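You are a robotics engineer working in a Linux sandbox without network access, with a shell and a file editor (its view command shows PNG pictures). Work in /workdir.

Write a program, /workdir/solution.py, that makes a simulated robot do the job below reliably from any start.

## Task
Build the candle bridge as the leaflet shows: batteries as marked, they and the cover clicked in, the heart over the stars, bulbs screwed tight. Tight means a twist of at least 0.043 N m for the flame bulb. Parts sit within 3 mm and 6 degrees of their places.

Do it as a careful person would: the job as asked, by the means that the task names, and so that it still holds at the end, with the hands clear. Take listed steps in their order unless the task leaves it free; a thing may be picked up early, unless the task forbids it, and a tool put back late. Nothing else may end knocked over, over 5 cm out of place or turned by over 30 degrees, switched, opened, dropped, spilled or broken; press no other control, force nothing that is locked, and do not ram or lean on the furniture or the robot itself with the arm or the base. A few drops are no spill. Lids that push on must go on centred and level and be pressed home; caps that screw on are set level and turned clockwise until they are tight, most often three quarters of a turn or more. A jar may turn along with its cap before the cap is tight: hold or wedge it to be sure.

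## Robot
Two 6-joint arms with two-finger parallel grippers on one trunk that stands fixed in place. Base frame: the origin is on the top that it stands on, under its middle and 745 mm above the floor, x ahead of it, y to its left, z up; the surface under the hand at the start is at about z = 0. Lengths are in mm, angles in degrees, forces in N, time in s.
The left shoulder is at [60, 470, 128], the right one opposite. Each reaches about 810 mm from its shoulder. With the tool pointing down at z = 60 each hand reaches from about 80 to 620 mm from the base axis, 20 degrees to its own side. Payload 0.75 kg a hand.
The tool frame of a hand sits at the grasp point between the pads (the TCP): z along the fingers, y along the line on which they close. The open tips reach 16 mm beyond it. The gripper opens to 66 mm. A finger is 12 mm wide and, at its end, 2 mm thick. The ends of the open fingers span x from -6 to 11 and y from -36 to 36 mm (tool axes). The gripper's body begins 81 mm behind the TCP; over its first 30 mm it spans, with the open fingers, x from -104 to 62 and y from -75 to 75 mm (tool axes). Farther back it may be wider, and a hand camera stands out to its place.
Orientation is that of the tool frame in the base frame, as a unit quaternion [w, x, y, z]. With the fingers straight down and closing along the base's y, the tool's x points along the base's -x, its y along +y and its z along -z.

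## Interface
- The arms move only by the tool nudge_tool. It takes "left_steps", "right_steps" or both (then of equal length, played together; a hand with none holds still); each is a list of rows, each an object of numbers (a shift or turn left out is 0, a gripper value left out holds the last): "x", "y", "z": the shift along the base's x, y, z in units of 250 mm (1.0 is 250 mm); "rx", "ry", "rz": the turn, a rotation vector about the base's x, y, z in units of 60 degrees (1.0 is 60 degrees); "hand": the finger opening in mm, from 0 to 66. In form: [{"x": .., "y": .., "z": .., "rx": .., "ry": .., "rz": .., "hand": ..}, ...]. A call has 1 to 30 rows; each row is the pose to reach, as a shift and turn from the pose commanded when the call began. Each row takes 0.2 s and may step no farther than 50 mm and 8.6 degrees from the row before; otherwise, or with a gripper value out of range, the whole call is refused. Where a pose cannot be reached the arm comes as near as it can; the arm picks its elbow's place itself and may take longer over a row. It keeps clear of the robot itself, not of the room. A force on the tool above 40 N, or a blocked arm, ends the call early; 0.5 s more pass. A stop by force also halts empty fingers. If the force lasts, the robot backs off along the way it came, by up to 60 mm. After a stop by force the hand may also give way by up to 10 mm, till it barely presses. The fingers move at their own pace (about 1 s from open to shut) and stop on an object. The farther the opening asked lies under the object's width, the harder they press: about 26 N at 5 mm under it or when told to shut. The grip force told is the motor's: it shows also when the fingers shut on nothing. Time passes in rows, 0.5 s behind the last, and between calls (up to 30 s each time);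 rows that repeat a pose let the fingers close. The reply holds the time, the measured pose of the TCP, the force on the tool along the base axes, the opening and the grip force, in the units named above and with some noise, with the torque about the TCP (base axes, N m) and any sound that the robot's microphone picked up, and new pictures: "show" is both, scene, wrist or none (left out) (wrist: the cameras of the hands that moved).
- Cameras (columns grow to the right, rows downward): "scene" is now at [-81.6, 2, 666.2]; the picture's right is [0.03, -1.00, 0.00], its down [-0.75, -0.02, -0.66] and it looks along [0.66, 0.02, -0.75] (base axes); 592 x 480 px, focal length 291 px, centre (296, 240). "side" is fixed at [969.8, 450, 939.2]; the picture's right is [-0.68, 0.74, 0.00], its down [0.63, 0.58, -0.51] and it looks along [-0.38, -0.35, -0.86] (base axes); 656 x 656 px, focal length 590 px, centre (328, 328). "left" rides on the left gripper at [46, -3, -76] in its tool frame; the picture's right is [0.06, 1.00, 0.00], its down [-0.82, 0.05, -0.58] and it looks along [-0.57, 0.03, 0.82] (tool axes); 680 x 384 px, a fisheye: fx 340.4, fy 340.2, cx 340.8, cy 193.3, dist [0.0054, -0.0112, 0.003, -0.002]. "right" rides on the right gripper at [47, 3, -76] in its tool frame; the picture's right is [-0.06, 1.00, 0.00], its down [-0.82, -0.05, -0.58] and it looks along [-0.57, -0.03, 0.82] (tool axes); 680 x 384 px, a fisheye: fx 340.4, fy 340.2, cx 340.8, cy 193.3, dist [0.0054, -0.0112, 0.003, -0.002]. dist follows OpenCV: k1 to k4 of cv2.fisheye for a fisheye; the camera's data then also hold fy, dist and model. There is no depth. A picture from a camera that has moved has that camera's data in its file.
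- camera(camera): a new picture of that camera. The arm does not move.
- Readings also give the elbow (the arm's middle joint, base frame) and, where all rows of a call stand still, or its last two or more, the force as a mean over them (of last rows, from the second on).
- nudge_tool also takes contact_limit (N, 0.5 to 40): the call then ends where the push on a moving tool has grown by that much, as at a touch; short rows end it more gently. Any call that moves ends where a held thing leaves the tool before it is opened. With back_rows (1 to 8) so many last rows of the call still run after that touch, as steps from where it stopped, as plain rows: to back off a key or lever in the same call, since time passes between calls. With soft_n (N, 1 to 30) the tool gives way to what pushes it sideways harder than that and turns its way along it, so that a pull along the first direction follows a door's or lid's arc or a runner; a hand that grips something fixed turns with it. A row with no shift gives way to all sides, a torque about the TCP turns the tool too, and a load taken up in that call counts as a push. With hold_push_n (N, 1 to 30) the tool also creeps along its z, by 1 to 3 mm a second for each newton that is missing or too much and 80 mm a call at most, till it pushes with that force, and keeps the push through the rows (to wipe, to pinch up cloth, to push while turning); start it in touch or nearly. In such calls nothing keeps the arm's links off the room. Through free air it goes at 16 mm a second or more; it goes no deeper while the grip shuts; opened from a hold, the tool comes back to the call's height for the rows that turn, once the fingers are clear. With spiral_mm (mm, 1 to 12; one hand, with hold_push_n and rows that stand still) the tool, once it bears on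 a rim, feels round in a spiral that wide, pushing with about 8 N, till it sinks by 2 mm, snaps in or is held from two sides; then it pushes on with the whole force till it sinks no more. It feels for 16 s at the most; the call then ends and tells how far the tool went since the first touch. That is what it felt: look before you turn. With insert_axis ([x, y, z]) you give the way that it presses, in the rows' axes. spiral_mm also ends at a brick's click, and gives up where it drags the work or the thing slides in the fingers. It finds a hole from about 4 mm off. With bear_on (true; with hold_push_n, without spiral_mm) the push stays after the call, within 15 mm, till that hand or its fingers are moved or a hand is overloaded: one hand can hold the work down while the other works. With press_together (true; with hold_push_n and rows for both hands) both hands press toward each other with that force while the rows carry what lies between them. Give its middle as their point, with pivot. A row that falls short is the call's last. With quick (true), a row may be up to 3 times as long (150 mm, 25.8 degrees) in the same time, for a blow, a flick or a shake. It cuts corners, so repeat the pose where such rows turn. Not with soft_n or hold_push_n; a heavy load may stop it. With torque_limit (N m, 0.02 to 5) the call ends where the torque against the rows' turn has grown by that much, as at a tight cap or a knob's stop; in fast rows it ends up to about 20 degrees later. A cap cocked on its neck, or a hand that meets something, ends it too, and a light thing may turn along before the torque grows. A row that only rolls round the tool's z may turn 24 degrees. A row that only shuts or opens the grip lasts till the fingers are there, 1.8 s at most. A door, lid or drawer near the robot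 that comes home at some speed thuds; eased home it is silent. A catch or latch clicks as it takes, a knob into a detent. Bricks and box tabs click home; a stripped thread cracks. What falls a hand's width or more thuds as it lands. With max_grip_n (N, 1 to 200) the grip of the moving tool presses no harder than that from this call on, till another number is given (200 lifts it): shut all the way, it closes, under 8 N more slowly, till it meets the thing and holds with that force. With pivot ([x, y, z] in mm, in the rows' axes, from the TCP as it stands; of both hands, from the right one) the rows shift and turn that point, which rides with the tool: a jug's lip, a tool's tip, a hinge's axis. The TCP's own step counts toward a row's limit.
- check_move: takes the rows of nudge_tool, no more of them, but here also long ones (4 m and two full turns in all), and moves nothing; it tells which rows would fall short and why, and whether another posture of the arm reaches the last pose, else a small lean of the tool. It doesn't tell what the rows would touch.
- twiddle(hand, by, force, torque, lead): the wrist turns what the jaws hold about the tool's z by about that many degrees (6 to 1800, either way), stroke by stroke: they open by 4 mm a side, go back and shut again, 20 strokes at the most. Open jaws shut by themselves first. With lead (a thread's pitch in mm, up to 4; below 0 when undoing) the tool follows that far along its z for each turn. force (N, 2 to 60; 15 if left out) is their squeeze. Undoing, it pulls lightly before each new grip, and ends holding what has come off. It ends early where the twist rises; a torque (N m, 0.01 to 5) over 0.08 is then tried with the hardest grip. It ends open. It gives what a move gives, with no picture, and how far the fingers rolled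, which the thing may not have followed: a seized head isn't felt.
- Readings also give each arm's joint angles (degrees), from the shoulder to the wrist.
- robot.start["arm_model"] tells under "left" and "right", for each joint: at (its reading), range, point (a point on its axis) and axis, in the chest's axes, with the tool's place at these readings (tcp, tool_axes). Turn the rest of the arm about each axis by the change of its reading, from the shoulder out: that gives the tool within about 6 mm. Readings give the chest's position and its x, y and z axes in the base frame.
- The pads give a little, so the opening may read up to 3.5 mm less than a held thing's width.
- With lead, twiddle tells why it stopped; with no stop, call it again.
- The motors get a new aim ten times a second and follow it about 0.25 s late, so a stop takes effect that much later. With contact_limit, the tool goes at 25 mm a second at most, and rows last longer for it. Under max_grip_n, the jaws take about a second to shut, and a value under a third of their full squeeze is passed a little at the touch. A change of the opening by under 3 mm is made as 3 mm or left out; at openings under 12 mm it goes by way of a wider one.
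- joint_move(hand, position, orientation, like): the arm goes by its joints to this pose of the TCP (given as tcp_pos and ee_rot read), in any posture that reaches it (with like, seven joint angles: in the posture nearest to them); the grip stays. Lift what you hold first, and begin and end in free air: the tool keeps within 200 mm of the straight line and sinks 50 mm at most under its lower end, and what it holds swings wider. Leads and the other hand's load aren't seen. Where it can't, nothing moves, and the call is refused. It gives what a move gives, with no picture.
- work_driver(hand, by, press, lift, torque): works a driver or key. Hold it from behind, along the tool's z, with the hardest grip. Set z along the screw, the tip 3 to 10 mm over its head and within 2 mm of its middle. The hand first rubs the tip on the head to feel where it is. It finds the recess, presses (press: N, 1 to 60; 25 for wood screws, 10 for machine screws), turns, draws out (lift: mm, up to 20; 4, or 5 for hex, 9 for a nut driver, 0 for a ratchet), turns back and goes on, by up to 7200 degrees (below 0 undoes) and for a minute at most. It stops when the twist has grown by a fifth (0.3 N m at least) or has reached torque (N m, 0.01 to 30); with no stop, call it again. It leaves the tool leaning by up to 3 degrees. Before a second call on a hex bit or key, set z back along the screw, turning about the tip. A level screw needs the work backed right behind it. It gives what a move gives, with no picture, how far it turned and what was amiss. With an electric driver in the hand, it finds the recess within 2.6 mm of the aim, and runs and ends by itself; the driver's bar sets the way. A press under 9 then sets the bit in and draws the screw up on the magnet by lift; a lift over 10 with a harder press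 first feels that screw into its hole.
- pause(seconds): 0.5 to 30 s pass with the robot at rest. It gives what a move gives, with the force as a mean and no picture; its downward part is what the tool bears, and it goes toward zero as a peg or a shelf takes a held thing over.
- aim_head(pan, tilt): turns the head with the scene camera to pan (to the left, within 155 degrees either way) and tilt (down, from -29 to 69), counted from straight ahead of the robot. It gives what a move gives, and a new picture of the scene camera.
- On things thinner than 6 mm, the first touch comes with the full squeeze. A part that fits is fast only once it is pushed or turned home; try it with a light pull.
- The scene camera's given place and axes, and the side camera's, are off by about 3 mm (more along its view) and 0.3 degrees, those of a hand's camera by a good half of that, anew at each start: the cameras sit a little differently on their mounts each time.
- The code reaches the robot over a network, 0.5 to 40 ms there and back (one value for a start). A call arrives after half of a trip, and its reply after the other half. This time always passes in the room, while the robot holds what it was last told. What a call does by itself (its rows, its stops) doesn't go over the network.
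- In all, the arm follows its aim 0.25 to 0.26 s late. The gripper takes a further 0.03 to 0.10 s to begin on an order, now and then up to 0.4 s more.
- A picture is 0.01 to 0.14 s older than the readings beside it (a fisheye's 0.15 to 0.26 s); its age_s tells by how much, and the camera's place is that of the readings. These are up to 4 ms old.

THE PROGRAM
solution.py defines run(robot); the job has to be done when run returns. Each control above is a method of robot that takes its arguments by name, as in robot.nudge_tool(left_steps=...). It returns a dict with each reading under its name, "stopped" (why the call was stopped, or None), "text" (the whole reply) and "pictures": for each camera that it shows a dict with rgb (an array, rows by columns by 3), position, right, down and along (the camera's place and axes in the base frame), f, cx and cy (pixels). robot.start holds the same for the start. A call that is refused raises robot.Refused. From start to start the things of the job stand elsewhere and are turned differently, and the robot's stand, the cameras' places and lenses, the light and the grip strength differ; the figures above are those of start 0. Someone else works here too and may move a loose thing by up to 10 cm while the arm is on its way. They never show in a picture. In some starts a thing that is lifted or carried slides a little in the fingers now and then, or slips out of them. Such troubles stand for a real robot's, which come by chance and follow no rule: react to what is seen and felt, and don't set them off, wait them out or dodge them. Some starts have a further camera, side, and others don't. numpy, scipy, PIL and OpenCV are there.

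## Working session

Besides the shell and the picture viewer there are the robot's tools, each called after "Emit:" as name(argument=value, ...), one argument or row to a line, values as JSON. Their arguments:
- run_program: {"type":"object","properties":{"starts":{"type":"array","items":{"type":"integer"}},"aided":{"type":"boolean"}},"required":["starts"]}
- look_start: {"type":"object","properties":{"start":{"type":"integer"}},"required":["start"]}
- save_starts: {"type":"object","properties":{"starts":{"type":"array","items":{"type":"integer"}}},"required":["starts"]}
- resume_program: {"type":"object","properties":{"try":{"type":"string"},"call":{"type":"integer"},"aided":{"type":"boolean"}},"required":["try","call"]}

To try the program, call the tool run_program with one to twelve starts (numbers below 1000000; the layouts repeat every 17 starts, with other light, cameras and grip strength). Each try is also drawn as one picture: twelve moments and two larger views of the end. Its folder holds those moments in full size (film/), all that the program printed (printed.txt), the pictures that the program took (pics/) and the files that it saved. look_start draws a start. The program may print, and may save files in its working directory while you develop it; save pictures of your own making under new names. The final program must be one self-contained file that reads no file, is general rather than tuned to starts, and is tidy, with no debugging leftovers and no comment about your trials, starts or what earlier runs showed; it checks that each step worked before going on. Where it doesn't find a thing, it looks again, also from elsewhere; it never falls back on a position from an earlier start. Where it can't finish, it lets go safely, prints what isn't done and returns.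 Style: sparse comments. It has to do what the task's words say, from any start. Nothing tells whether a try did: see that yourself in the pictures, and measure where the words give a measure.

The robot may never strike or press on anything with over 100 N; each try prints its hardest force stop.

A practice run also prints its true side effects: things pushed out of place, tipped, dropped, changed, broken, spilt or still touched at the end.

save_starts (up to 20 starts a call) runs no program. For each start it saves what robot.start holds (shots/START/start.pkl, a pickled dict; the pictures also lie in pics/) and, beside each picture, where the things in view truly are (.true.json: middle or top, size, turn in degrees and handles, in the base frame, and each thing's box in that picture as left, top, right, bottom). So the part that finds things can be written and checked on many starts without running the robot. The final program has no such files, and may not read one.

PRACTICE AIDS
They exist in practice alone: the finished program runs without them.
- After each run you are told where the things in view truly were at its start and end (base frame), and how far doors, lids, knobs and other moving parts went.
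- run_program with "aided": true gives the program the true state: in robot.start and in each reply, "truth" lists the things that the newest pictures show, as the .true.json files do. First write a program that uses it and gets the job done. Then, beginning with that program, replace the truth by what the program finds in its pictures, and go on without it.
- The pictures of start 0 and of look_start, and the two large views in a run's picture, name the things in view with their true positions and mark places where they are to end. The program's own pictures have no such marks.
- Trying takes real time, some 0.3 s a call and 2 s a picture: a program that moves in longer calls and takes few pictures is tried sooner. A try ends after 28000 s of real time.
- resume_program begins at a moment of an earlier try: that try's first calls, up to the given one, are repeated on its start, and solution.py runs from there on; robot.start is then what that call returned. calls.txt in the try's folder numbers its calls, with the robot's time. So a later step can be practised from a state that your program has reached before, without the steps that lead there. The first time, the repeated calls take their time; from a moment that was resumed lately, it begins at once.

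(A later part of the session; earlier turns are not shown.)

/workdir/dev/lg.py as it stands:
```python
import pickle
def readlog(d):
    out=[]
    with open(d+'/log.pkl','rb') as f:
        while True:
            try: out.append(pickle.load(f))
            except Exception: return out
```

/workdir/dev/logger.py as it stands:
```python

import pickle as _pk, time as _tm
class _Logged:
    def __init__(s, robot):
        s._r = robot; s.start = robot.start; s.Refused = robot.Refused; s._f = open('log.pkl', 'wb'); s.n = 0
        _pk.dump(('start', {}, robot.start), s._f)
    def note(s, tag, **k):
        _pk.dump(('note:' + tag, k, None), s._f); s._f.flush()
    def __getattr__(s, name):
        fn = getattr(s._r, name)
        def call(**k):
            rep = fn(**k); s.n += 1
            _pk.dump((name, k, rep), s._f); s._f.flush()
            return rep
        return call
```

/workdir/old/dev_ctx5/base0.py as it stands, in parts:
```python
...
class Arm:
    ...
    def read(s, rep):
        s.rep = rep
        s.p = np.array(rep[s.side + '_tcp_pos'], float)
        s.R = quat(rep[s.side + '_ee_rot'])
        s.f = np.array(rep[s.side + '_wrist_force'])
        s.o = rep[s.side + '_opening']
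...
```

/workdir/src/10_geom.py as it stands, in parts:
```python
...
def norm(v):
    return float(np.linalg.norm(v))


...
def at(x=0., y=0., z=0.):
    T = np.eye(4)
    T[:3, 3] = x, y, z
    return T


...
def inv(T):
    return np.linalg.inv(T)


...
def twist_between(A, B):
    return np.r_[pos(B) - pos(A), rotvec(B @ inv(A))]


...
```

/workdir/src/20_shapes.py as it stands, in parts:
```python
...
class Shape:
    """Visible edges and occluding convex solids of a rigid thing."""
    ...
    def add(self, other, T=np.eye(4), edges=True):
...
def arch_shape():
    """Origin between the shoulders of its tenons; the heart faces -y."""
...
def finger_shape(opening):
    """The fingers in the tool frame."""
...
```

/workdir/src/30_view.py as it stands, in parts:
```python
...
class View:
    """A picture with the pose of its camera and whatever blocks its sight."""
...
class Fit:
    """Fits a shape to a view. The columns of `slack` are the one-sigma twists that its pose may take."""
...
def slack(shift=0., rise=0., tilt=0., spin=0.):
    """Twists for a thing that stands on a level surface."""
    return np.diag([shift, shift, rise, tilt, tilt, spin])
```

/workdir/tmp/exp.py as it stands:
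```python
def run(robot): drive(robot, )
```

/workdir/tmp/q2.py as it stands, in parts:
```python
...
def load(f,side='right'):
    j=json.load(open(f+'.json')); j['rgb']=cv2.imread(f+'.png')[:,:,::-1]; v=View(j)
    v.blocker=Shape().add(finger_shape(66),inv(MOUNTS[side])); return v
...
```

```bash
cd /workdir; sed -n 286,410p src/60_steps.py; grep -n "SURE\|weakest" src/*.py
```

```text
        return np.linalg.cholesky(left + np.diag([.4, .4, .4, .15, .15, .15]) ** 2)

    def bring(self, place, height, stand, margin):
        """Posts the left camera at a stand, then carries the right hand's load over its place."""
        self.observe(stand)
        self.plinth.doubt = 6.
        self.need(self.left, self.plinth)
        self.travel(self.right, up(self.plinth.pose @ place, height) @ inv(self.right.held.place), margin)

    def align(self, place, height, stands):
        """Hovers with the right hand's load over its place on the plinth, guided by the left camera."""
        arm, thing = self.right, self.right.held

        def goal():
            return self.plinth.pose @ place @ inv(thing.place)
        give = np.diag([2.5, 2.5, 2.5, 1.5, 1.5, 1.5])
        for stand in stands:
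            self.observe(stand)
            give = self.watch(give)
        for _ in range(3):
            miss = twist_between(arm.pose, up(goal(), height))
            arm.go(up(goal(), height), 6.)
            arm.settle(up(goal(), height), .3)
            if norm(miss[:2]) < 1.5 and abs(miss[5]) < .5:
                break
            give = self.watch(give)
        return goal()

    def turn_cover(self):
        """Takes the overturned cover by its edges, leans it on one end and lets it tip right side up."""
        cover, spots = self.cover, self.clearings(self.cover)

        def by_edges(T, end, depth, tilt, lean):
            T = T @ turn(Z * end) @ at(-60, 0, depth) @ turn(X * 180)
            return leaning(T @ downward(180, -tilt) @ at(*-PINCH), lean)
        holds = [partial(by_edges, end=end, depth=depth, tilt=tilt, lean=lean)
                 for depth, lean, tilt, end in product((5, 1), (0, 8, -8, 14, -14), range(40, -11, -5), (0, 180))]
        for arm in sorted(self.arms, key=lambda arm: norm(pos(arm.base) - pos(cover.pose))):
            try:
                hold = self.choose(arm, holds, partial(approach, cover.pose), [cover, *self.arms], OPEN)
            except OutOfReach:
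                continue
            for pitch, spot in product((50, 60, 70, 78), spots):
                goal = spot @ at(95, 0, -2) @ turn(Y * pitch) @ at(-95, 0, 4) @ turn(Z * hold.keywords['end'])
                if self.serves(arm, cover, [up(hold(goal), z) for z in (0, 30, 90)], OPEN):
                    self.move(arm, cover, hold, 60, goal)
                    cover.put(None, spot)
                    return self.lose(cover)
        raise Trouble('the cover lies where no hand gets at it')

    def take_cover(self, place):
        arm, cover = self.right, self.cover

        def by_tab(T, spin, tilt):
            return T @ at(z=5.5) @ downward(spin, tilt) @ TIPS
        posture = partial(self.posture, place, by_tab, 24, [cover, self.plinth, *self.cells], 12)
        # The arch stands close beside the cover; the hand leans away from it.
        self.locate(arm, self.arch, yaw_of(self.arch.pose))
        side = np.sign(carry(inv(cover.pose), pos(self.arch.pose))[1])
        try:
            self.locate(arm, cover, yaw_of(cover.pose), -14 * side)
            if cover.askew and lean_of(cover.pose) < 90:
                if Fit(arm.view, tab_shape(), cover.pose, slack(1, 1, 1, 1), camera=False).share < .15:
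                    cover.put(None, cover.pose @ at(z=-1) @ turn(X * 180), 6.)
                    self.locate(arm, cover, arm.bearing(pos(cover.pose)))
            if lean_of(cover.pose) > 90:
                self.turn_cover()
                raise Trouble('the cover lay upside down')
            if cover.askew and abs(wrap(yaw_of(cover.pose) - arm.bearing(pos(cover.pose)))) > 90:
                cover.put(None, cover.pose @ turn(Z * 180))
            hold = posture(partial(self.takes, cover))
            lean = self.choose(arm, (0, -6, 6, -9, 9, -12, 12, -15, 15),
                               lambda a: [leaning(hold(cover.pose), a) @ at(z=-d) for d in (0, 30)], [cover], 30)
        except OutOfReach:
            self.relay(arm, cover, posture(far_reaching))
            raise
        self.grasp(arm, cover, hold, 30, 12, 30, lean=lean)
        cover.shape = cover_shape(ANY)
        arm.go(arm.pose @ at(z=-40), 15.)
        # Drawn away from the arch, it need not be raised over it to be turned.
        aside = max(0, self.arch.pose[1, 3] + 200 - cover.pose[1, 3])
        self.travel(arm, self.tucked(arm, shifted(arm.pose, (0, aside, max(0, 125 - arm.pose[2, 3])))))

    def fit_cover(self):
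        arm, plinth, cover = self.right, self.plinth, self.cover
        place = at(z=PLINTH_TOP)
        if cover.host is None:
            self.take_cover(place)
        if cover.host is arm:
            self.bring(place, 22, BEFORE, 12.)
            goal = self.align(place, 12, [BEFORE, BESIDE])
            arm.glide(up(goal, 3), 4.)
            self.press(arm, goal, (2, *PUSHES))
            if not arm.snapped:
                raise Trouble('the cover did not click in')
            self.release(arm, 30, plinth, place)
            arm.go(arm.pose @ at(z=-45), 10.)
            self.offset(self.left, cover)

    def face_heart(self):
        """Finds the arch, and turns its frame so that it carries the heart to the side of the stars."""
        arm, arch = self.right, self.arch
        self.locate(arm, arch, yaw_of(arch.pose))
        if arch.pose[1, 1] > 0:
            arch.put(None, arch.pose @ turn(Z * 180))
        self.face(arm, arch.pose, (40, -140, 210), (0, 0, 85))
        view, heart = arm.look(), lattice((-4, 0, 4), [-12], (84, 88))
        self.need(arm, arch, view, SURE)
        if (contrast(view, RED, arch.pose, heart, np.r_[heart + X * 22, heart - X * 22]) > .4) != self.stars_outward:
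            arch.put(None, arch.pose @ turn(Z * 180))

    def fit_arch(self):
        arm, plinth, arch = self.right, self.plinth, self.arch
        place = at(z=ARCH_Z)

        def by_middle(T, spin, tilt):
            return T @ at(z=87) @ downward(spin, tilt) @ TIPS
        if arch.host is None:
            self.locate(arm, arch, yaw_of(arch.pose))
            hold = self.posture(place, by_middle, 30, [arch], 24, partial(self.takes, arch))
            self.grasp(arm, arch, hold, 44, 24, 45)
            arm.go(up(arm.pose, 32), 10.)
        if arch.host is arm:
            self.bring(place, 30, BESIDE, 22.)
            for aside, spin in PECKS:
src/30_view.py:75:        self.seen = self.matched = self.weakest = 0
src/30_view.py:83:                best = merit, self.z, self.information, self.seen, self.matched, self.weakest
src/30_view.py:84:        _, self.z, self.information, self.seen, self.matched, self.weakest = best
src/30_view.py:188:        self.weakest = ((good @ facing + .5) / (facing.sum(0) + 1)).min()
src/45_bench.py:5:SURE = .62
src/45_bench.py:151:        if not fit.good(least, 20) or least >= SURE and fit.weakest < .3:
src/50_job.py:67:            if (self.need if last else self.sight)(arm, thing, least=SURE):
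src/50_job.py:145:        self.need(arm, thing, least=SURE)
src/50_job.py:224:        if not fit.good(SURE):
src/60_steps.py:170:        self.need(arm, plinth, view, SURE)
src/60_steps.py:279:        if not fit.good(SURE, 30):
src/60_steps.py:393:        self.need(arm, arch, view, SURE)
```

```bash
cd /workdir; cat src/30_view.py
```

```text
# ---------------------------------------------------------------- pictures and fitting

class View:
    """A picture with the pose of its camera and whatever blocks its sight."""

    def __init__(self, picture):
        self.rgb = picture['rgb'].astype(np.float32)
        u, _, v = np.linalg.svd(np.c_[picture['right'], picture['down'], picture['along']])
        self.pose = at(*picture['position'])
        self.pose[:3, :3] = u @ v
        self.f = np.array([picture['f'], picture.get('fy', picture['f'])])
        self.centre = np.array([picture['cx'], picture['cy']]) - .5
        self.dist = picture.get('dist')
        self.log = np.log(cv2.GaussianBlur(self.rgb, (0, 0), .8) + 12)
        self.blocker = Shape()
        self.doubt = np.zeros((6, 0))
        self._slopes = {}

    def _bend(self, t):
        return t * (1 + t * t * np.polyval(self.dist[::-1], t * t))

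    def pixels(self, q):
        if self.dist is None:
            return q[..., :2] / np.maximum(q[..., 2:], 1e-3) * self.f + self.centre
        r = np.hypot(q[..., 0], q[..., 1]) + 1e-9
        t = np.minimum(np.arctan2(r, q[..., 2]), 1.5)
        return q[..., :2] * (self._bend(t) / r)[..., None] * self.f + self.centre

    def project(self, points):
        return self.pixels(carry(inv(self.pose), points))

    def mm_per_px(self, q):
        return np.linalg.norm(q, axis=-1) / self.f[0]

    def rays(self, uv):
        m = (np.asarray(uv, float) - self.centre) / self.f
        r = np.linalg.norm(m, axis=-1, keepdims=True) + 1e-9
        t = np.arctan(r) if self.dist is None else r
        for _ in range(0 if self.dist is None else 4):
            t = t + r - self._bend(t)
        return np.concatenate([m / r * np.sin(t), np.cos(t)], -1) @ self.pose[:3, :3].T

    def inside(self, uv, rim=4):
        h, w = self.rgb.shape[:2]
        ok = (uv[..., 0] > rim) & (uv[..., 0] < w - 1 - rim) & (uv[..., 1] > rim) & (uv[..., 1] < h - 1 - rim)
        return ok if self.dist is None else ok & (np.linalg.norm(uv - self.centre, axis=-1) < 355)

    def clear(self, q):
        """Which points (camera frame) the picture can show."""
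        return self.inside(self.pixels(q)) & ~self.blocker.hides(np.zeros(3), q, spare=0, grow=1.2)

    def slopes(self, blur):
        if blur not in self._slopes:
            smooth = cv2.GaussianBlur(self.log, (0, 0), blur)
            self._slopes[blur] = [np.gradient(smooth, axis=a) * 2.5 * np.hypot(blur, 1.3) for a in (1, 0)]
        return self._slopes[blur]

    def sample(self, image, uv):
        uv = uv.astype(np.float32)
        return cv2.remap(image, uv[..., 0], uv[..., 1], cv2.INTER_LINEAR, borderMode=cv2.BORDER_REPLICATE)


class Fit:
    """Fits a shape to a view. The columns of `slack` are the one-sigma twists that its pose may take."""

    def __init__(self, view, shape, pose, slack, camera=True, search=True):
        self.view, self.shape, self.prior = view, shape, pose
        self.doubt = view.doubt if camera else np.zeros((6, 0))
        self.k = self.doubt.shape[1]
        self.slack = slack
        self.basis = np.c_[-lever(pos(pose) - pos(view.pose)) @ self.doubt, slack]
        self.z = np.zeros(self.basis.shape[1])
        self.information = np.zeros((len(self.z),) * 2)
        self.seen = self.matched = self.weakest = 0
        best = None
        for z in self._starts() if search else [self.z]:
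            self.z = z
            for reach in (7, 5, 3.5, 2.5, 2.5):
                self._refine(reach)
            merit = self.matched - .4 * self.seen - self.z @ self.z
            if best is None or merit > best[0]:
                best = merit, self.z, self.information, self.seen, self.matched, self.weakest
        _, self.z, self.information, self.seen, self.matched, self.weakest = best
        self.camera, self.pose = self._poses(self.z)
        self.share = self.matched / max(self.seen, 1)

    def _poses(self, z):
        return (twisted(self.view.pose, self.doubt @ z[:self.k]), twisted(self.prior, self.slack @ z[self.k:]))

    def _edges(self, z, everywhere=False):
        camera, pose = self._poses(z)
        T = inv(camera) @ pose
        p, out, kind = self.shape.edges(pos(inv(T)))
        q, out = carry(T, p), out @ T[:3, :3].T
        keep = self.view.inside(self.view.pixels(q), -30) if everywhere else self.view.clear(q)
        q, out, kind = q[keep], out[keep], kind[keep]
        R = camera[:3, :3]
        arm = (q - pos(T)) @ R.T
        basis = np.c_[-lever(pos(pose) - pos(camera)) @ self.doubt, self.slack]
        moves = basis[None, :3] + np.cross(basis[3:].T[None] * RAD, arm[:, None]).transpose(0, 2, 1)
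        return q, out, kind, np.einsum('ji,njk->nik', R, moves)

    def _starts(self):
        """Promising poses from a random search over the prior, narrowed in rounds."""
        view, rng = self.view, np.random.default_rng(0)
        q, out, kind, moves = self._edges(self.z, everywhere=True)
        if len(q) < 6:
            return [self.z]
        pick = rng.permutation(len(q))[:220]
        q, out, kind, moves = q[pick], out[pick], kind[pick], moves[pick]
        uv, mix = view.pixels(q), MIXES[np.where(kind == ANY, LIGHT, kind)]
        normal = unit(view.pixels(q + .2 * out) - uv)
        grid = np.stack(np.meshgrid(np.arange(0, view.rgb.shape[1], 4.), np.arange(0, view.rgb.shape[0], 4.)), -1)
        rays = view.rays(grid.reshape(-1, 2)) @ view.pose[:3, :3]
        usable = view.clear(rays * np.median(np.linalg.norm(q, axis=1))).reshape(grid.shape[:2]).astype(np.float32)
        sensitivity = (view.pixels(q[:, None] + .02 * moves.transpose(0, 2, 1)) - uv[:, None]) / .02
        gain, axes = np.linalg.eigh(np.einsum('nia,nja->ij', sensitivity, sensitivity) / len(q))
        gain = np.sqrt(np.maximum(gain, 1e-9))
        if gain.max() < 1.5:
            return [self.z]

        def score(zs, blur):
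            p = view.pixels(q + np.einsum('nik,sk->sni', moves, zs))
            gx, gy = (np.einsum('snc,nc->sn', view.sample(g, p), mix) for g in view.slopes(blur))
            rise = -(gx * normal[:, 0] + gy * normal[:, 1])
            rise = np.where(kind == ANY, abs(rise), rise)
            rise = np.clip((rise - .6 * abs(gx * normal[:, 1] - gy * normal[:, 0])) / .3, 0, 1)
            ok = view.sample(usable, p / 4) * view.inside(p)
            return (rise * ok + .25 * (1 - ok)).mean(1) - .004 * (zs * zs).sum(1)

        live = gain > .7
        zs = (rng.normal(size=(int(np.clip(60 * gain.max(), 300, 3000)), len(gain))) * 1.3 * live) @ axes.T
        starts = zs[:0]
        for blur, step in ((5., 7.), (5., 5.), (3., 3.5), (3., 2.5), (1.5, 2.), (1.5, 0.)):
            if blur > gain.max() and step:
                continue
            order = np.argsort(-score(zs, blur))
            starts = []
            for z in zs[order[:400]]:
                if len(starts) < 12 and all(norm((z - s) @ axes * gain) > 3 + step for s in starts):
                    starts.append(z)
            noise = rng.normal(size=(70 * len(starts), len(gain))) * np.minimum(step / gain, .8) * live
            zs = np.vstack([starts, np.repeat(starts, 70, 0) + noise @ axes.T])
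        return starts[:3]

    def _offsets(self, q, out, kind, reach):
        """How far out (px) the picture's edge lies from each model point, and how sure that is."""
        view = self.view
        t = np.arange(-reach - 4, reach + 4.1, .5)
        uv = view.pixels(q[:, None] + out[:, None] * (view.mm_per_px(q)[:, None] * t)[..., None])
        slope = -gaussian_filter1d(view.sample(view.log, uv), 1.5, axis=1, order=1) * 8
        rise = np.where(kind[:, None] == ANY, .5 * np.linalg.norm(slope, axis=2),
                        np.einsum('ntc,nc->nt', slope, MIXES[kind]))
        peak = (rise[:, 8:-8] >= rise[:, 7:-9]) & (rise[:, 8:-8] >= rise[:, 9:-7])
        merit = np.minimum(rise[:, 8:-8], .5) * peak * np.exp(-.5 * (t[8:-8] / reach) ** 2)
        rows, i = np.arange(len(q)), merit.argmax(1) + 8
        strength = np.where(merit.max(1) > 0, rise[rows, i], 0)

        # The edge lies where the colour changes fastest between the colours on its two sides.
        colour = view.sample(view.rgb, uv)
        change = unit(colour[rows, i + 5] - colour[rows, i - 5])
        steep = gaussian_filter1d(np.einsum('ntc,nc->nt', colour, change), 2., order=1)
        i = i - 3 + steep[rows[:, None], i[:, None] + np.arange(-3, 4)].argmax(1)
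        a, b, c = steep[rows, i - 1], steep[rows, i], steep[rows, i + 1]
        offset = t[i] + .25 * np.clip((a - c) / np.minimum(a - 2 * b + c, -1e-6), -1, 1)
        return offset, np.clip((strength - .05) / .1, 0, 1)

    def _refine(self, reach):
        q, out, kind, moves = self._edges(self.z)
        self.seen, self.matched = len(q), 0
        if len(q) < 4:
            return
        offset, sure = self._offsets(q, out, kind, reach)
        J = np.einsum('ni,nik->nk', out, moves) / self.view.mm_per_px(q)[:, None]
        step, spread = np.zeros(len(self.z)), reach / 4
        for _ in range(6):
            miss = offset - J @ step
            weight = sure / (1 + (miss / spread) ** 2) ** 2 / (1.5 * spread) ** 2
            self.information = J.T @ (weight[:, None] * J)
            step = np.linalg.solve(self.information + np.eye(len(step)), J.T @ (weight * offset) - self.z)
        self.z = self.z + step
        miss = abs(offset - J @ step)
        good = (sure > .3) & (miss < 1.2)
        self.matched = int(good.sum())
        # The share of matches among the edges that face the direction which is worst borne out.
        facing = (out @ self.view.pose[:3, :3].T @ spokes(Z, 16).T) ** 4
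        self.weakest = ((good @ facing + .5) / (facing.sum(0) + 1)).min()

    def spread(self):
        """The one-sigma twists that remain of the pose as the camera sees it."""
        return self.basis @ np.linalg.cholesky(np.linalg.inv(self.information + np.eye(len(self.z))))

    def lining(self):
        """The picture's colours just inside the fitted edges."""
        q, out, _, _ = self._edges(self.z)
        return self.view.sample(self.view.log, self.view.pixels(q - 2 * out)[None]) if len(q) else np.zeros((1, 3))

    def extent(self):
        """On how many separate spots of the picture the fitted edges fall."""
        return len(np.unique(self.view.pixels(self._edges(self.z)[0]) // 2, axis=0))

    def good(self, share=.55, count=20):
        return self.share >= share and self.matched >= count


def slack(shift=0., rise=0., tilt=0., spin=0.):
    """Twists for a thing that stands on a level surface."""
    return np.diag([shift, shift, rise, tilt, tilt, spin])
```

```bash
cd /workdir; ls runs/047_start*/ ; ls dev; cat dev/build.sh; ls -t exp* dev/exp* 2>/dev/null | head; for s in 102 104 74 78; do echo == $s; cat runs/047_start$s/printed.txt | tail -12; done
```

```text
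runs/047_start102/:
calls.txt
close.pkl
film
film.png
fit001.jpg
fit002.jpg
fit003.jpg
fit004.jpg
fit005.jpg
fit006.jpg
fit007.jpg
fit008.jpg
fit009.jpg
fit010.jpg
fit011.jpg
fit012.jpg
fit013.jpg
fit014.jpg
fit015.jpg
fit016.jpg
fit017.jpg
fit018.jpg
log.pkl
notes.txt
pics
printed.txt
solution.py

runs/047_start104/:
calls.txt
close.pkl
film
film.png
fit001.jpg
fit002.jpg
fit003.jpg
fit004.jpg
fit005.jpg
fit006.jpg
fit007.jpg
fit008.jpg
fit009.jpg
fit010.jpg
fit011.jpg
fit012.jpg
fit013.jpg
fit014.jpg
fit015.jpg
fit016.jpg
fit017.jpg
fit018.jpg
log.pkl
notes.txt
pics
printed.txt
solution.py

runs/047_start74/:
calls.txt
close.pkl
film
film.png
fit001.jpg
fit002.jpg
fit003.jpg
fit004.jpg
fit005.jpg
fit006.jpg
fit007.jpg
fit008.jpg
fit009.jpg
fit010.jpg
fit011.jpg
fit012.jpg
fit013.jpg
fit014.jpg
fit015.jpg
fit016.jpg
fit017.jpg
fit018.jpg
log.pkl
notes.txt
pics
printed.txt
solution.py

runs/047_start78/:
calls.txt
close.pkl
film
film.png
fit001.jpg
fit002.jpg
fit003.jpg
fit004.jpg
fit005.jpg
fit006.jpg
fit007.jpg
fit008.jpg
fit009.jpg
fit010.jpg
fit011.jpg
fit012.jpg
fit013.jpg
fit014.jpg
fit015.jpg
fit016.jpg
fit017.jpg
fit018.jpg
log.pkl
notes.txt
pics
printed.txt
solution.py
__pycache__
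build.sh
bulbs.py
devlib.py
ecc.py
ed.py
first.py
fr.py
go.sh
leaf.py
lg.py
logger.py
m4.py
m5.py
mock.py
mock2.py
mock3.py
mock4.py
mont.py
n.sh
refind.py
replay.py
shares.py
stats.py
sum.py
sum2.py
t57.py
tools.py
top.py
vis0.py
weak.py
#!/bin/bash
# build.sh            -> final solution;  build.sh exp.py -> library + logger + experiment
cd /workdir
out=solution.py; : > $out
for f in src/*.py; do cat $f >> $out; printf '\n\n' >> $out; done
if [ -n "$1" ]; then cat dev/logger.py dev/devlib.py $1 >> $out; else python3 - <<'P'
s=open('/workdir/solution.py').read().rstrip('\n')+'\n'; open('/workdir/solution.py','w').write(s)
P
fi
python3 -m py_compile $out && echo built
== 102
[1, 1, 1, 1, 1]
== 104
[1, 1, 1, 1, 1]
== 74
[1, 1, 1, 1, 1]
== 78
[1, 1, 1, 1, 1]
```

```bash
cd /workdir; cat src/40_arm.py
```

```text
# ---------------------------------------------------------------- arms

UPPER, FORE, HAND, BEND, STRETCH = 305.85, 300., 199.9, 11.227, 600.
JOINT_LOW, JOINT_HIGH = np.array([-120, -70, 14, -170, 8, -171]), np.array([120, 68, 160, 170, 123, 171])
MOUNTS = {'left': at(46.6, -2.65, -76.1) @ turn([-28.06, -26.42, 83.62]),
          'right': at(46.9, 2.45, -76.3) @ turn([-26.9, -28.45, 90.22])}
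WANDER = np.array([1.2, 1.2, 1.2, .3, .3, .3])
STILL = np.array([.025, .12, .12, .08, .08, .12])
SOFTNESS = np.array([0, 12., 14., 40., 40., 0]) / 1000
OPEN = 66.
UPPER_ARM = upper_arm_shape()


def links(q):
    """Frames at the elbow, the wrist and the grasp point, from the shoulder."""
    elbow = turn(Z * q[0]) @ turn(Y * (q[1] + BEND)) @ at(z=UPPER)
    wrist = elbow @ turn(Y * (q[2] - BEND)) @ at(z=FORE)
    return elbow, wrist, wrist @ turn(Z * q[3]) @ turn(Y * q[4]) @ turn(Z * q[5]) @ at(z=HAND)


def joints(T):
    w = carry(T, -Z * HAND)
    d = np.clip(norm(w), 100, UPPER + FORE - .01)
    shoulder = angle_between(w, Z) - np.arccos((d * d + UPPER ** 2 - FORE ** 2) / (2 * d * UPPER)) / RAD - BEND
    elbow = 180 - np.arccos((UPPER ** 2 + FORE ** 2 - d * d) / (2 * UPPER * FORE)) / RAD + BEND
    M = (turn(Z * heading(w)) @ turn(Y * (shoulder + elbow))).T @ T
    return np.array([heading(w), shoulder, elbow, heading(M[:3, 2]), angle_between(M[:3, 2], Z),
                     heading((-M[2, 0], M[2, 1]))])


def jacobian(q):
    T = links(q)[2]
    return np.array([twist_between(T, links(q + d * 1e-3)[2]) * 1e3 for d in np.eye(6)]).T


def lag(q, way, weight=0.):
    """How far each joint's command must lead it, against weight and friction, when it moves that way."""
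    elbow, wrist, tool = (pos(T) @ turn(Z * q[0])[:3, 0] for T in links(q))
    out = (elbow + wrist) / 2
    up = np.array([.17, -.5, .05, .13, .12, .15])
    down = -np.array([.17, .9 + .003 * out, .85, .13, .3, .15])
    return (up + down) / 2 + way * (up - down) / 2 + weight * jacobian(q)[2] * SOFTNESS


def eased(distance, angle, step):
    """Shares of a move that eases in and out, one for each row."""
    n = int(np.ceil(1.5 * max(distance / step, angle / min(6., step / 2), 1)))
    s = np.arange(1, n + 1) / n
    return s * s * (3 - 2 * s)


def line(A, B, step=30.):
    w = twist_between(A, B)
    return [twisted(A, w * s) for s in eased(norm(w[:3]), norm(w[3:]), step)]


def skin(low, high, gap):
    """Points on the faces of a box."""
    grid = np.stack(np.meshgrid(*[np.linspace(a, b, int((b - a) / gap) + 2) for a, b in zip(low, high)]), -1)
    return grid[((grid == low) | (grid == high)).any(-1)]


BODY = [((-22, -76, -104), (22, 76, -78)), ((22, -13, -97), (63, 13, -75)), ((-106, -30, -148), (-30, 30, -100))]
BODY_POINTS = np.vstack([skin(*box, gap) for box, gap in zip(BODY, (13, 13, 20))])


def hand_shape(opening):
    s = finger_shape(opening).box((-38, -38, -240), (38, 38, -100))
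    for box in BODY:
        s.box(*box)
    return s


def hand_points(opening):
    """Points on the hull of the gripper, in the tool frame."""
    slices = np.vstack(finger_shape(opening).corners).reshape(-1, 2, 4, 3)
    rims = np.concatenate([slices, (slices + slices[:, :, [1, 3, 0, 2]]) / 2], 2)
    return np.vstack([BODY_POINTS, np.linspace(rims[:, 0], rims[:, 1], 3, endpoint=False).reshape(-1, 3)])


class Arm:
    """One arm. Poses given to it and taken from it are true ones: it learns its own errors from its camera."""

    def __init__(self, robot, side):
        self.robot, self.side = robot, side
        start = robot.start
        self.base = at(*np.add(start['arm_model'][side]['point'][1], np.round(start['chest position'])))
        self.mirror = np.array([-1, 1, 1, -1, 1, -1]) if side == 'left' else np.ones(6)
        # Joint offsets, the camera's place on its mount, and a twist for what these leave unexplained nearby.
        self.errors = np.zeros(18)
        self.covariance = np.diag(np.r_[1.5, 1.2, 1.5, 3, 2.5, 2.5, 1.6, 1.6, 1.6, .15, .15, .15, WANDER] ** 2)
        self.q = self.command = self.held = self.grip = self.dropped = self.stopped = self.view = None
        self.span, self.snapped, self.relaying = 0., False, False
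        self.take(start)
        self.rest()

    # ---- state

    def take(self, reply):
        w, x, y, z = reply[self.side + '_ee_rot']
        T = at(*reply[self.side + '_tcp_pos'])
        T[:3, :3] = Rotation.from_quat([x, y, z, w]).as_matrix()
        q = np.delete(reply[self.side + '_joint angles'], 2) * self.mirror
        sureness = np.array([.5, .5, .5, .9, .9, .9])
        J, miss = jacobian(q) * sureness[:, None], twist_between(self.base @ links(q)[2], T) * sureness
        q = q + np.linalg.solve(J.T @ J + np.eye(6), J.T @ miss)
        if self.q is not None:
            w = twist_between(links(self.q)[2], links(q)[2])
            keep = np.r_[np.ones(12), np.full(6, np.exp(-(norm(w[:3]) + 2 * norm(w[3:])) / 400))]
            self.errors *= keep
            self.covariance *= np.outer(keep, keep)
            self.covariance[12:, 12:] += np.diag(WANDER ** 2 * (1.01 - keep[12:] ** 2))
        self.q, self.reply, self.opening = q, reply, reply[self.side + '_opening']
        self.snapped |= any(sound in str(reply.get('heard')) for sound in ('snap', 'click'))

    def _tool(self, errors):
        return twisted(self.base @ links(self.q + errors[:6])[2], errors[12:])

    def _camera(self, errors):
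        return self._tool(errors) @ twisted(MOUNTS[self.side], errors[6:12])

    @property
    def pose(self):
        return self._tool(self.errors)

    @property
    def mount(self):
        return twisted(MOUNTS[self.side], self.errors[6:12])

    @property
    def weight(self):
        return self.held.weight if self.held else 0.

    @property
    def twist(self):
        """The torque with which the roll joint turns clockwise, its own friction included."""
        return -float(self.pose[:3, 2] @ self.reply[self.side + '_torque'])

    def bearing(self, point):
        return heading(point - pos(self.base))

    def joints_for(self, T):
        return joints(inv(self.base) @ twisted(T, -self.errors[12:])) - self.errors[:6]

    def stretch(self, T):
        """The distance from shoulder to wrist, as the motors would read it, or in truth if that is more."""
        true = norm(carry(T, -Z * HAND) - pos(self.base))
        return max(true, norm(pos(links(self.joints_for(T))[1])))

    def reaches(self, T, spare=0.):
        q, play = self.joints_for(T), max(-spare / 2, 0)
        return (self.stretch(T) <= STRETCH - spare
                and bool(np.all((q > JOINT_LOW - play) & (q < JOINT_HIGH + play))))

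    def within(self, T, spare=6.):
        """T, drawn toward the shoulder and turned as far as the joints require."""
        for _ in range(6):
            over = self.stretch(T) - STRETCH + spare
            if over > 0:
                T = shifted(T, unit((pos(self.base) - carry(T, -Z * HAND)) * (1, 1, 0)) * (over + .5))
        q = self.joints_for(T)
        return T @ inv(links(q)[2]) @ links(np.clip(q, JOINT_LOW + 1, JOINT_HIGH - 1))[2]

    def hull(self, T, opening=None, load=True):
        """Centres and radii of balls that stand for the forearm, the gripper and what it holds."""
        elbow, wrist, _ = (pos(self.base @ frame) for frame in links(joints(inv(self.base) @ T)))
        arm = np.vstack([np.linspace(elbow, wrist, 8), np.linspace(wrist, carry(T, -Z * 135), 3)[1:]])
        hand = hand_points(self.opening if opening is None else opening)
        if self.held and load:
            hand = np.vstack([hand, carry(self.held.place, np.vstack(self.held.shape.corners))])
        return np.vstack([arm, carry(T, hand)]), np.r_[np.full(len(arm), 38.), np.zeros(len(hand))]

    def elbow_room(self, T, points):
        q = joints(inv(self.base) @ T)
        return UPPER_ARM.gap(carry(inv(self.base @ turn(Z * q[0]) @ turn(Y * q[1])), points)).min()

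    # ---- seeing

    def look(self):
        picture = self.robot.camera(camera=self.side)['pictures'][self.side]
        view = View(picture)
        view.pose, self.view = self._camera(self.errors), view
        view.blocker = Shape().add(finger_shape(self.opening), inv(self.mount))
        view.slopes_of_camera = np.array([twist_between(view.pose, self._camera(self.errors + d * 1e-3)) * 1e3
                                          for d in np.eye(18)]).T
        J = view.slopes_of_camera
        view.doubt = np.linalg.cholesky(J @ self.covariance @ J.T + np.diag([.2, .2, .2, .06, .06, .06]) ** 2)
        return view

    def learn(self, fit):
        """Takes in what a fit has shown about the camera's pose."""
        view = fit.view
        after = np.linalg.inv(np.eye(len(fit.z)) + fit.information)[:6, :6]
        gain = self.covariance @ view.slopes_of_camera.T @ np.linalg.inv(view.doubt.T)
        self.errors = self.errors + gain @ fit.z[:6]
        self.covariance = self.covariance - gain @ (np.eye(6) - after) @ gain.T
        view.pose, view.doubt = self._camera(self.errors), np.zeros((6, 0))
        return view.pose @ inv(fit.camera) @ fit.pose

    def find_fingertips(self):
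        """Measures where the camera sits on the hand, from the open fingers in its picture."""
        view = self.look()
        view.pose, view.blocker = self.mount, Shape()
        view.doubt = np.linalg.cholesky(self.covariance[6:12, 6:12])
        fit = Fit(view, fingertip_shape(self.opening), np.eye(4), np.zeros((6, 0)))
        if fit.good(.75):
            view.slopes_of_camera = np.eye(18)[6:12]
            self.learn(fit)

    # ---- moving

    def _rows(self, commands, hand):
        rows, last = [], self.command
        for command in commands:
            w = twist_between(last, command)
            n = int(np.ceil(max(norm(w[:3]) / 48, norm(w[3:]) / 8.3, 1e-6)))
            rows += [twisted(last, w * (k + 1) / n) for k in range(n)]
            last = command
        for i in range(0, len(rows), 20 if len(rows) > 30 else 30):
            part = rows[i:i + (20 if len(rows) > 30 else 30)]
            steps = [dict(zip(('x', 'y', 'z', 'rx', 'ry', 'rz'),
                              map(float, twist_between(self.command, row) / (250, 250, 250, 60, 60, 60))))
                     for row in part]
            yield part[-1], [dict(step, hand=float(hand)) for step in steps] if hand is not None else steps

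    def _lead(self, q, way):
        return self.base @ links(q + lag(q, way, self.weight))[2]

    def rest(self):
        """Lets the arm rest where it is, with no push. This also makes its command known again."""
        self.command = self._lead(self.q, 0)
        x, y, z, w = Rotation.from_matrix(self.command[:3, :3]).as_quat().tolist()
        self.take(self.robot.joint_move(hand=self.side, position=pos(self.command).tolist(), orientation=[w, x, y, z],
                                        like=list(self.reply[self.side + '_joint angles'])))

    def send(self, commands, hand=None, **options):
        """Plays raw commands; tells whether they ran to their end."""
        for end, steps in self._rows(commands, hand):
            self.take(self.robot.nudge_tool(**{self.side + '_steps': steps}, **options))
            self.stopped = self.reply['stopped']
            if self.stopped:
                self.rest()
            else:
                self.command = end
            if hand is None and self.held and (self.opening < self.span - 3 or 'left the' in (self.stopped or '')):
                self.dropped = self.let_go()
                raise Trouble(f'the {self.dropped.kind} slipped out')
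            if self.stopped:
                return False
        return True

    def follow(self, poses):
        """Passes through the poses, one a row, each joint led by its lag; the move may end in touch."""
        commands, last, way = [], self.q, np.zeros(6)
        for q in map(self.joints_for, poses):
            moves = abs(q - last) > STILL
            way, last = np.where(moves, np.sign(q - last), way), np.where(moves, q, last)
            commands.append(self._lead(q, way))
        return self.send(commands + commands[-1:] * 2)

    def glide(self, goal, step):
        return self.follow(line(self.pose, goal, step))

    def go(self, goal, step=30.):
        """A straight move through free air."""
        if not self.glide(goal, step):
            raise Trouble(f'the {self.side} arm was stopped on its way')

    def swing(self, A, B, step):
        """Poses from A to B with all joints turning evenly."""
        a, b = (joints(inv(self.base) @ T) for T in (A, B))
        return [self.base @ links(a + s * (b - a))[2] for s in eased(norm(pos(B) - pos(A)), abs(b - a).max(), step)]

    def settle(self, T, across=.4, upright=1.5, tries=10):
        """Homes in on T through free air; joints that are in place are left idle in their play."""
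        goal = self.joints_for(T)
        for _ in range(tries):
            miss = twist_between(self.pose, T)
            if norm(miss[:2]) < across and abs(miss[2]) < upright and norm(miss[3:]) < across + .15:
                return True
            need = goal - self.q
            way = np.sign(need) * (abs(need) > STILL)
            lead = joints(inv(self.base) @ self.command) - self.q
            edge = lag(goal, .85 * way, self.weight)
            lead = edge + way * np.clip(way * (lead - edge), 0, .5)
            if not self.send([self.base @ links(np.where(way, goal, self.q) + lead)[2]] * 3):
                raise Trouble(f'the {self.side} arm was stopped on its way')
        return False

    def bear(self, T, force, rows=3):
        """Pushes straight down with about that force from T, or falls through to where the push is spent."""
        q = self.joints_for(T)
        way = np.sign(np.linalg.lstsq(jacobian(q), -np.eye(6)[2], rcond=None)[0]) * (0, 1, 1, 0, 1, 0)
        goal = self.base @ links(q + lag(q, way, self.weight - force))[2]
        return self.send(line(self.command, goal, 8.) + [goal] * rows)

    def roll(self, angle):
        """Turns the last joint alone, clockwise for a hand that points down."""
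        parts = int(abs(angle) // 90) + 1
        return self.send([self.command @ turn(Z * angle * min(k + 1, parts) / parts) for k in range(parts + 1)])

    def fingers(self, opening, **options):
        self.send([self.command] * 3, min(opening, OPEN), **options)

    def hold(self, thing, place):
        thing.origin = thing.pose
        thing.put(self, place)
        self.held, self.grip, self.span, self.snapped = thing, place, self.opening, False

    def let_go(self):
        thing, self.held, self.relaying = self.held, None, False
        thing.put(None, thing.pose)
        return thing
```

```bash
cd /workdir; tail -50 runs/047_start104/solution.py; cat dev/weak.py | head -50; sed -n 1,60p dev/tools.py; python3 - <<'P'
import pickle
d=open('/workdir/runs/047_start104/close.pkl','rb').read()
print(len(d))
P
```

```text
        job.finish()
    except Exception:
        say(_tb.format_exc()); print(_tb.format_exc()[-300:])
    say('RESULT', res); print(sum('ok' in r for r in res), 'ok;', [r for r in res if 'LOST' in r])


class _Enough(Exception): pass
def pullouts(robot):
    """The first stroke of each bulb is spoilt on purpose; screwing ends after the next sound stroke."""
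    rng = np.random.default_rng(int(robot.start['pictures']['left']['rgb'].sum()) % 100000)
    stroke, screw, done = Job.stroke, Job.screw, {}
    def spoilt(self, arm, length, free):
        n = done[_STEP[0]] = done.get(_STEP[0], 0) + 1
        if n == 1:
            a = rng.uniform(0, 360); side = turn(Z * a)[:3, 0]; T = arm.pose; way = rng.integers(3)
            say(ncall(), 'DEVPULL', way, round(a))
            if way == 0:
                arm.glide(arm.within(shifted(T, side * 5), 1), 2.); arm.roll(-8.); arm.roll(8.)
            else:
                arm.glide(arm.within(up(T, 9), 1), 3.); arm.glide(arm.within(shifted(T, side * (4 if way == 1 else 7) + Z * 9), 1), 2.)
                arm.glide(shifted(arm.pose, -Z * 4), 2.); arm.bear(arm.pose, 3)
        elif free < THREAD - 185: raise _Enough(arm)
        return stroke(self, arm, length, free)
    def short(self, i):
        try: screw(self, i)
        except _Enough as e:
            arm = e.args[0]; arm.rest(); arm.fingers(28); self.withdraw(arm)
    Job.stroke, Job.screw = spoilt, short
def run(robot):
    robot = begin(robot); job = Job(robot); res = []
    try:
        with _ctx.redirect_stdout(_LOG):
            job.attempt('survey', job.survey); job.stars_outward = True
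            job.plinth.put(None, job.berth(job.leaflet.pose)[1])
            arm, arch = job.right, job.arch
            job.attempt('heart', job.face_heart)
            def by_middle(T, spin, tilt): return T @ at(z=87) @ downward(spin, tilt) @ TIPS
            fits = []
            for k in range(5):
                job.locate(arm, arch, yaw_of(arch.pose))
                hold = job.posture(at(z=ARCH_Z), by_middle, 30, [arch], 24, partial(job.takes, arch))
                job.travel(arm, hold(arch.pose) @ at(z=-45))
                view = arm.look()
                fits.append(dict(rgb=view.rgb.astype(np.uint8), pose=view.pose.copy(), doubt=view.doubt.copy(), f=view.f, centre=view.centre, dist=view.dist, mount=arm.mount, opening=arm.opening, prior=arch.pose.copy(), d=arch.doubt))
                say('CLOSE'); res.append(int(job.sight(arm, arch, view, SURE) is not None))
                job.recover()
            pickle.dump(fits, open('close.pkl', 'wb'))
    except Exception:
        say(_tb.format_exc()); print(_tb.format_exc()[-300:])
    print(res)
import sys,re; sys.path.insert(0,'/workdir/dev')
from tools import *
from multiprocessing import Pool
PREV={'cover':'battery_3','battery 1':'markings','battery 3':'battery_2','arch':'heart','ring 5':'arch','sleeve 5':'ring_3','bulb 5':'sleeve_3'}
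def one(run):
    out=[]
    L=readlog('/workdir/runs/'+run)
    for step,prev in PREV.items():
        try: job=loadjob(run+'/'+prev)
        except Exception: continue
        k=step.split()[0]
        thing={'cover':job.cover,'arch':job.arch}.get(k) or (job.cells[int(step[-1])-1] if k=='battery' else job.parts[k][4])
        arm=job.left if k in('ring','sleeve','bulb') else job.right
        arm.robot=Replay(); n=0; res=[]
        for name,kw,r in L[job._call+1:]:
            if r and arm.side+'_tcp_pos' in r: arm.take(r)
            if name=='camera' and kw['camera']==arm.side:
                arm.robot.rep=r; v=arm.look()
                f=job.fit(arm,v,thing.shape,thing.pose,slack(thing.doubt,.2,.05,thing.doubt/3),[thing])
                res.append((round(f.share,2),round(float(f.weakest),2)))
                if f.good(SURE): thing.put(None,arm.learn(f))
                n+=1
                if n==2 or not f.good(SURE): break
        out.append((step,run,res))
    return out
if __name__=='__main__':
    runs=[os.path.basename(d) for r in sys.argv[1:] for d in sorted(glob.glob('/workdir/runs/%s_start*'%r))]
    with Pool(4) as p: R=sum(p.map(one,runs),[])
    for step in PREV:
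        for k in (0,1):
            v=sorted((res[k][1],res[k][0],run[-2:]) for s,run,res in R if s==step and len(res)>k)
            print(step,k,len(v),'median',v[len(v)//2][:2],v[:6])
import sys,glob,pickle,json,time
sys.path.insert(0,'/workdir/dev')
from lg import readlog
import os
for _f in sorted(glob.glob('/workdir/'+os.environ.get('SRC','src')+'/*.py')): exec(compile(open(_f).read(),_f,'exec'))
np.set_printoptions(precision=2,suppress=True,linewidth=220)
COL=[(0,0,255),(255,255,255),(255,0,255),(255,128,0),(0,255,255),(0,255,0),(255,255,0),(200,255,200),(128,128,255)]
def draw(view,items,s=1,gamma=.75,text=None,block=False):
    im=(255*(view.rgb[:,:,::-1]/255.)**gamma).astype(np.uint8)
    if block:
        g=np.stack(np.meshgrid(np.arange(im.shape[1]*1.),np.arange(im.shape[0]*1.)),-1)[::2,::2]
        m=view.clear(view.rays(g.reshape(-1,2))@view.pose[:3,:3]*200).reshape(g.shape[:2]).astype(np.uint8)
        cs,_=cv2.findContours(m,cv2.RETR_LIST,cv2.CHAIN_APPROX_NONE); cv2.drawContours(im,[c*2 for c in cs],-1,(0,255,0),1)
    if s!=1: im=cv2.resize(im,None,fx=s,fy=s,interpolation=cv2.INTER_CUBIC)
    for it in items:
        if isinstance(it,Fit): shape,T=it.shape,inv(it.camera)@it.pose
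        else: shape,T=it[0],inv(view.pose)@it[1]
        p,o,k=shape.edges(pos(inv(T))); q=carry(T,p); ok=view.clear(q)
        for u,kk in zip(view.pixels(q[ok]),k[ok]): cv2.circle(im,tuple(int(v) for v in np.round(((u+.5)*s-.5)*8)),8,(0,255,0) if isinstance(it,Fit) else COL[kk],-1,cv2.LINE_AA,3)
    if text: cv2.putText(im,text,(3,14),0,.5,(0,0,0),3); cv2.putText(im,text,(3,14),0,.5,(255,255,255),1)
    return im
def sheet(ims,cols,name='/workdir/tmp/a.png'):
    H=max(i.shape[0] for i in ims);W=max(i.shape[1] for i in ims)
    ims=[cv2.copyMakeBorder(i,0,H-i.shape[0],0,W-i.shape[1],0) for i in ims]
    while len(ims)%cols: ims.append(ims[0]*0)
    cv2.imwrite(name,np.vstack([np.hstack(ims[i:i+cols]) for i in range(0,len(ims),cols)]))
def rect_im(view,T,xr,yr,s=4,gamma=.7):
    x,y=np.meshgrid(np.arange(xr[0],xr[1],1/s),np.arange(yr[1],yr[0],-1/s))
    uv=view.project(carry(T,np.stack([x,y,0*x],-1))).astype(np.float32)
    im=np.clip(cv2.remap(view.rgb[:,:,::-1].copy(),uv[...,0],uv[...,1],cv2.INTER_CUBIC),0,255); im=(255*(im/255.)**gamma).astype(np.uint8)
    st=5 if s>=6 else 10
    for v in range(int(np.ceil(xr[0]/st)*st),int(xr[1]),st):
        a=int((v-xr[0])*s); cv2.line(im,(a,0),(a,6),(0,255,0))
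        if v%(2*st)==0: cv2.putText(im,str(v),(a-8,18),0,.35,(0,255,0))
    for v in range(int(np.ceil(yr[0]/st)*st),int(yr[1]),st):
        a=int((yr[1]-v)*s); cv2.line(im,(0,a),(6,a),(0,255,0)); cv2.putText(im,str(v),(8,a+3),0,.35,(0,255,0))
    return im

from scipy.spatial import cKDTree
def refine(make,theta,obs,sigma=3.,iters=6,reach0=5,verbose=True):
    """obs: list of (view, pose, slack, camera, extra); make(theta, extra)->Shape"""
    theta=np.array(theta,float); t0=theta.copy(); sigma=np.broadcast_to(sigma,theta.shape); fits=[None]*len(obs)
    for it in range(iters):
        H=np.diag(1/sigma**2); g=-(theta-t0)/sigma**2; reach=max(2.5,reach0-it); tot=[0,0]
        for i,(v,pose,sl,cam,extra) in enumerate(obs):
            sh=make(theta,extra)
            if fits[i] is None: fits[i]=Fit(v,sh,pose,sl,cam)
            f=fits[i]; f.shape=sh; f._refine(reach); f._refine(reach); f.camera,f.pose=f._poses(f.z)
            q,out,kind,moves=f._edges(f.z)
            if len(q)<8: continue
            off,sure=f._offsets(q,out,kind,reach); mm=v.mm_per_px(q); tot[0]+=f.matched; tot[1]+=f.seen
            Jz=np.einsum('ni,nik->nk',out,moves)/mm[:,None]; T=inv(f.camera)@f.pose; Jt=[]
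            for j in range(len(theta)):
                t=theta.copy(); t[j]+=.01; p=carry(T,make(t,extra).edges(pos(inv(T)))[0]); d,k=cKDTree(p).query(q)
                Jt.append(np.where(d<.05,((p[k]-q)*out).sum(1),0)/.01/mm)
            Jt=np.array(Jt).T; sp=reach/4; w=sure/(1+(off/sp)**2)**2/(1.5*sp)**2
            A=Jz.T@(w[:,None]*Jz)+np.eye(Jz.shape[1]); B=Jz.T@(w[:,None]*Jt); gz=Jz.T@(w*off)-f.z
            H+=Jt.T@(w[:,None]*Jt)-B.T@np.linalg.solve(A,B); g+=Jt.T@(w*off)-B.T@np.linalg.solve(A,gz)
        theta+=np.linalg.solve(H,g)*1.3
        if verbose: print(it,theta,tot)
3922244
```

```bash
cd /workdir; cat > dev/near.py <<'P'
import sys; sys.path.insert(0,'/workdir/dev')
from tools import *
from multiprocessing import Pool
def mk(d,near):
    v=View.__new__(View); v.rgb=d['rgb'].astype(np.float32); v.pose=d['pose'].copy(); v.f=d['f']; v.centre=d['centre']; v.dist=d['dist']
    v.log=np.log(cv2.GaussianBlur(v.rgb,(0,0),.8)+12); v.blocker=Shape().add(finger_shape(d['opening']),inv(d['mount'])); v.doubt=d['doubt']; v._slopes={}
    c=v.clear; v.clear=lambda q:c(q)&(np.linalg.norm(q,axis=-1)>near)
    return v
def one(a):
    s,k=a; d=pickle.load(open(f'/workdir/runs/047_start{s}/close.pkl','rb'))[k]; out=[]; ref=None
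    for near in (0,30,40,50):
        f=Fit(mk(d,near),arch_shape(),d['prior'],slack(d['d'],.2,.05,d['d']/3))
        rel=inv(f.camera)@f.pose
        if ref is None: ref=rel
        out.append('%.2f/%.2f n%3d d%.1f'%(f.share,f.weakest,f.seen,norm(twist_between(ref,rel)[:3])))
    # moved arches
    for dx,dy in ((25,0),(-25,0),(12,0),(0,20)):
        f=Fit(mk(d,40),arch_shape(),d['prior']@at(dx,dy),slack(d['d'],.2,.05,d['d']/3))
        out.append('| %.2f/%.2f e%.0f'%(f.share,f.weakest,norm(twist_between(ref,inv(f.camera)@f.pose)[:3])))
    return s,k,'  '.join(out)
if __name__=='__main__':
    with Pool(4) as p:
        for r in p.map(one,[(s,k) for s in (102,104,74,78) for k in range(5)]): print(*r)
P
time python3 dev/near.py
```

```text
Still running in the background as job /tmp/bash_jobs.1000/cf23dfee0883 (pid 20375).
```

```bash
cat /tmp/bash_jobs.1000/cf23dfee0883/stdout /tmp/bash_jobs.1000/cf23dfee0883/stderr | tail -20; ps aux --sort=-%cpu | head -8; nproc
```

```text
USER       PID %CPU %MEM    VSZ   RSS TTY      STAT START   TIME COMMAND
root         1  0.6  0.3  69556 15888 ?        S<Ll Dec29  12:16 /process_api --firecracker-init --addr 0.0.0.0:2024 --max-ws-buffer-size 32768 --block-local-connections --log-vsock-port 5002 --control-vsock-port 5001 --listen-vsock-port 2024 --tcp-readiness-only --auth-required
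root     20393  0.4  0.0      0     0 ?        I<   00:41   0:02 [kworker/1:2H-kblockd]
root     20400  0.4  0.0      0     0 ?        I    00:43   0:01 [kdamond.0]
2
```

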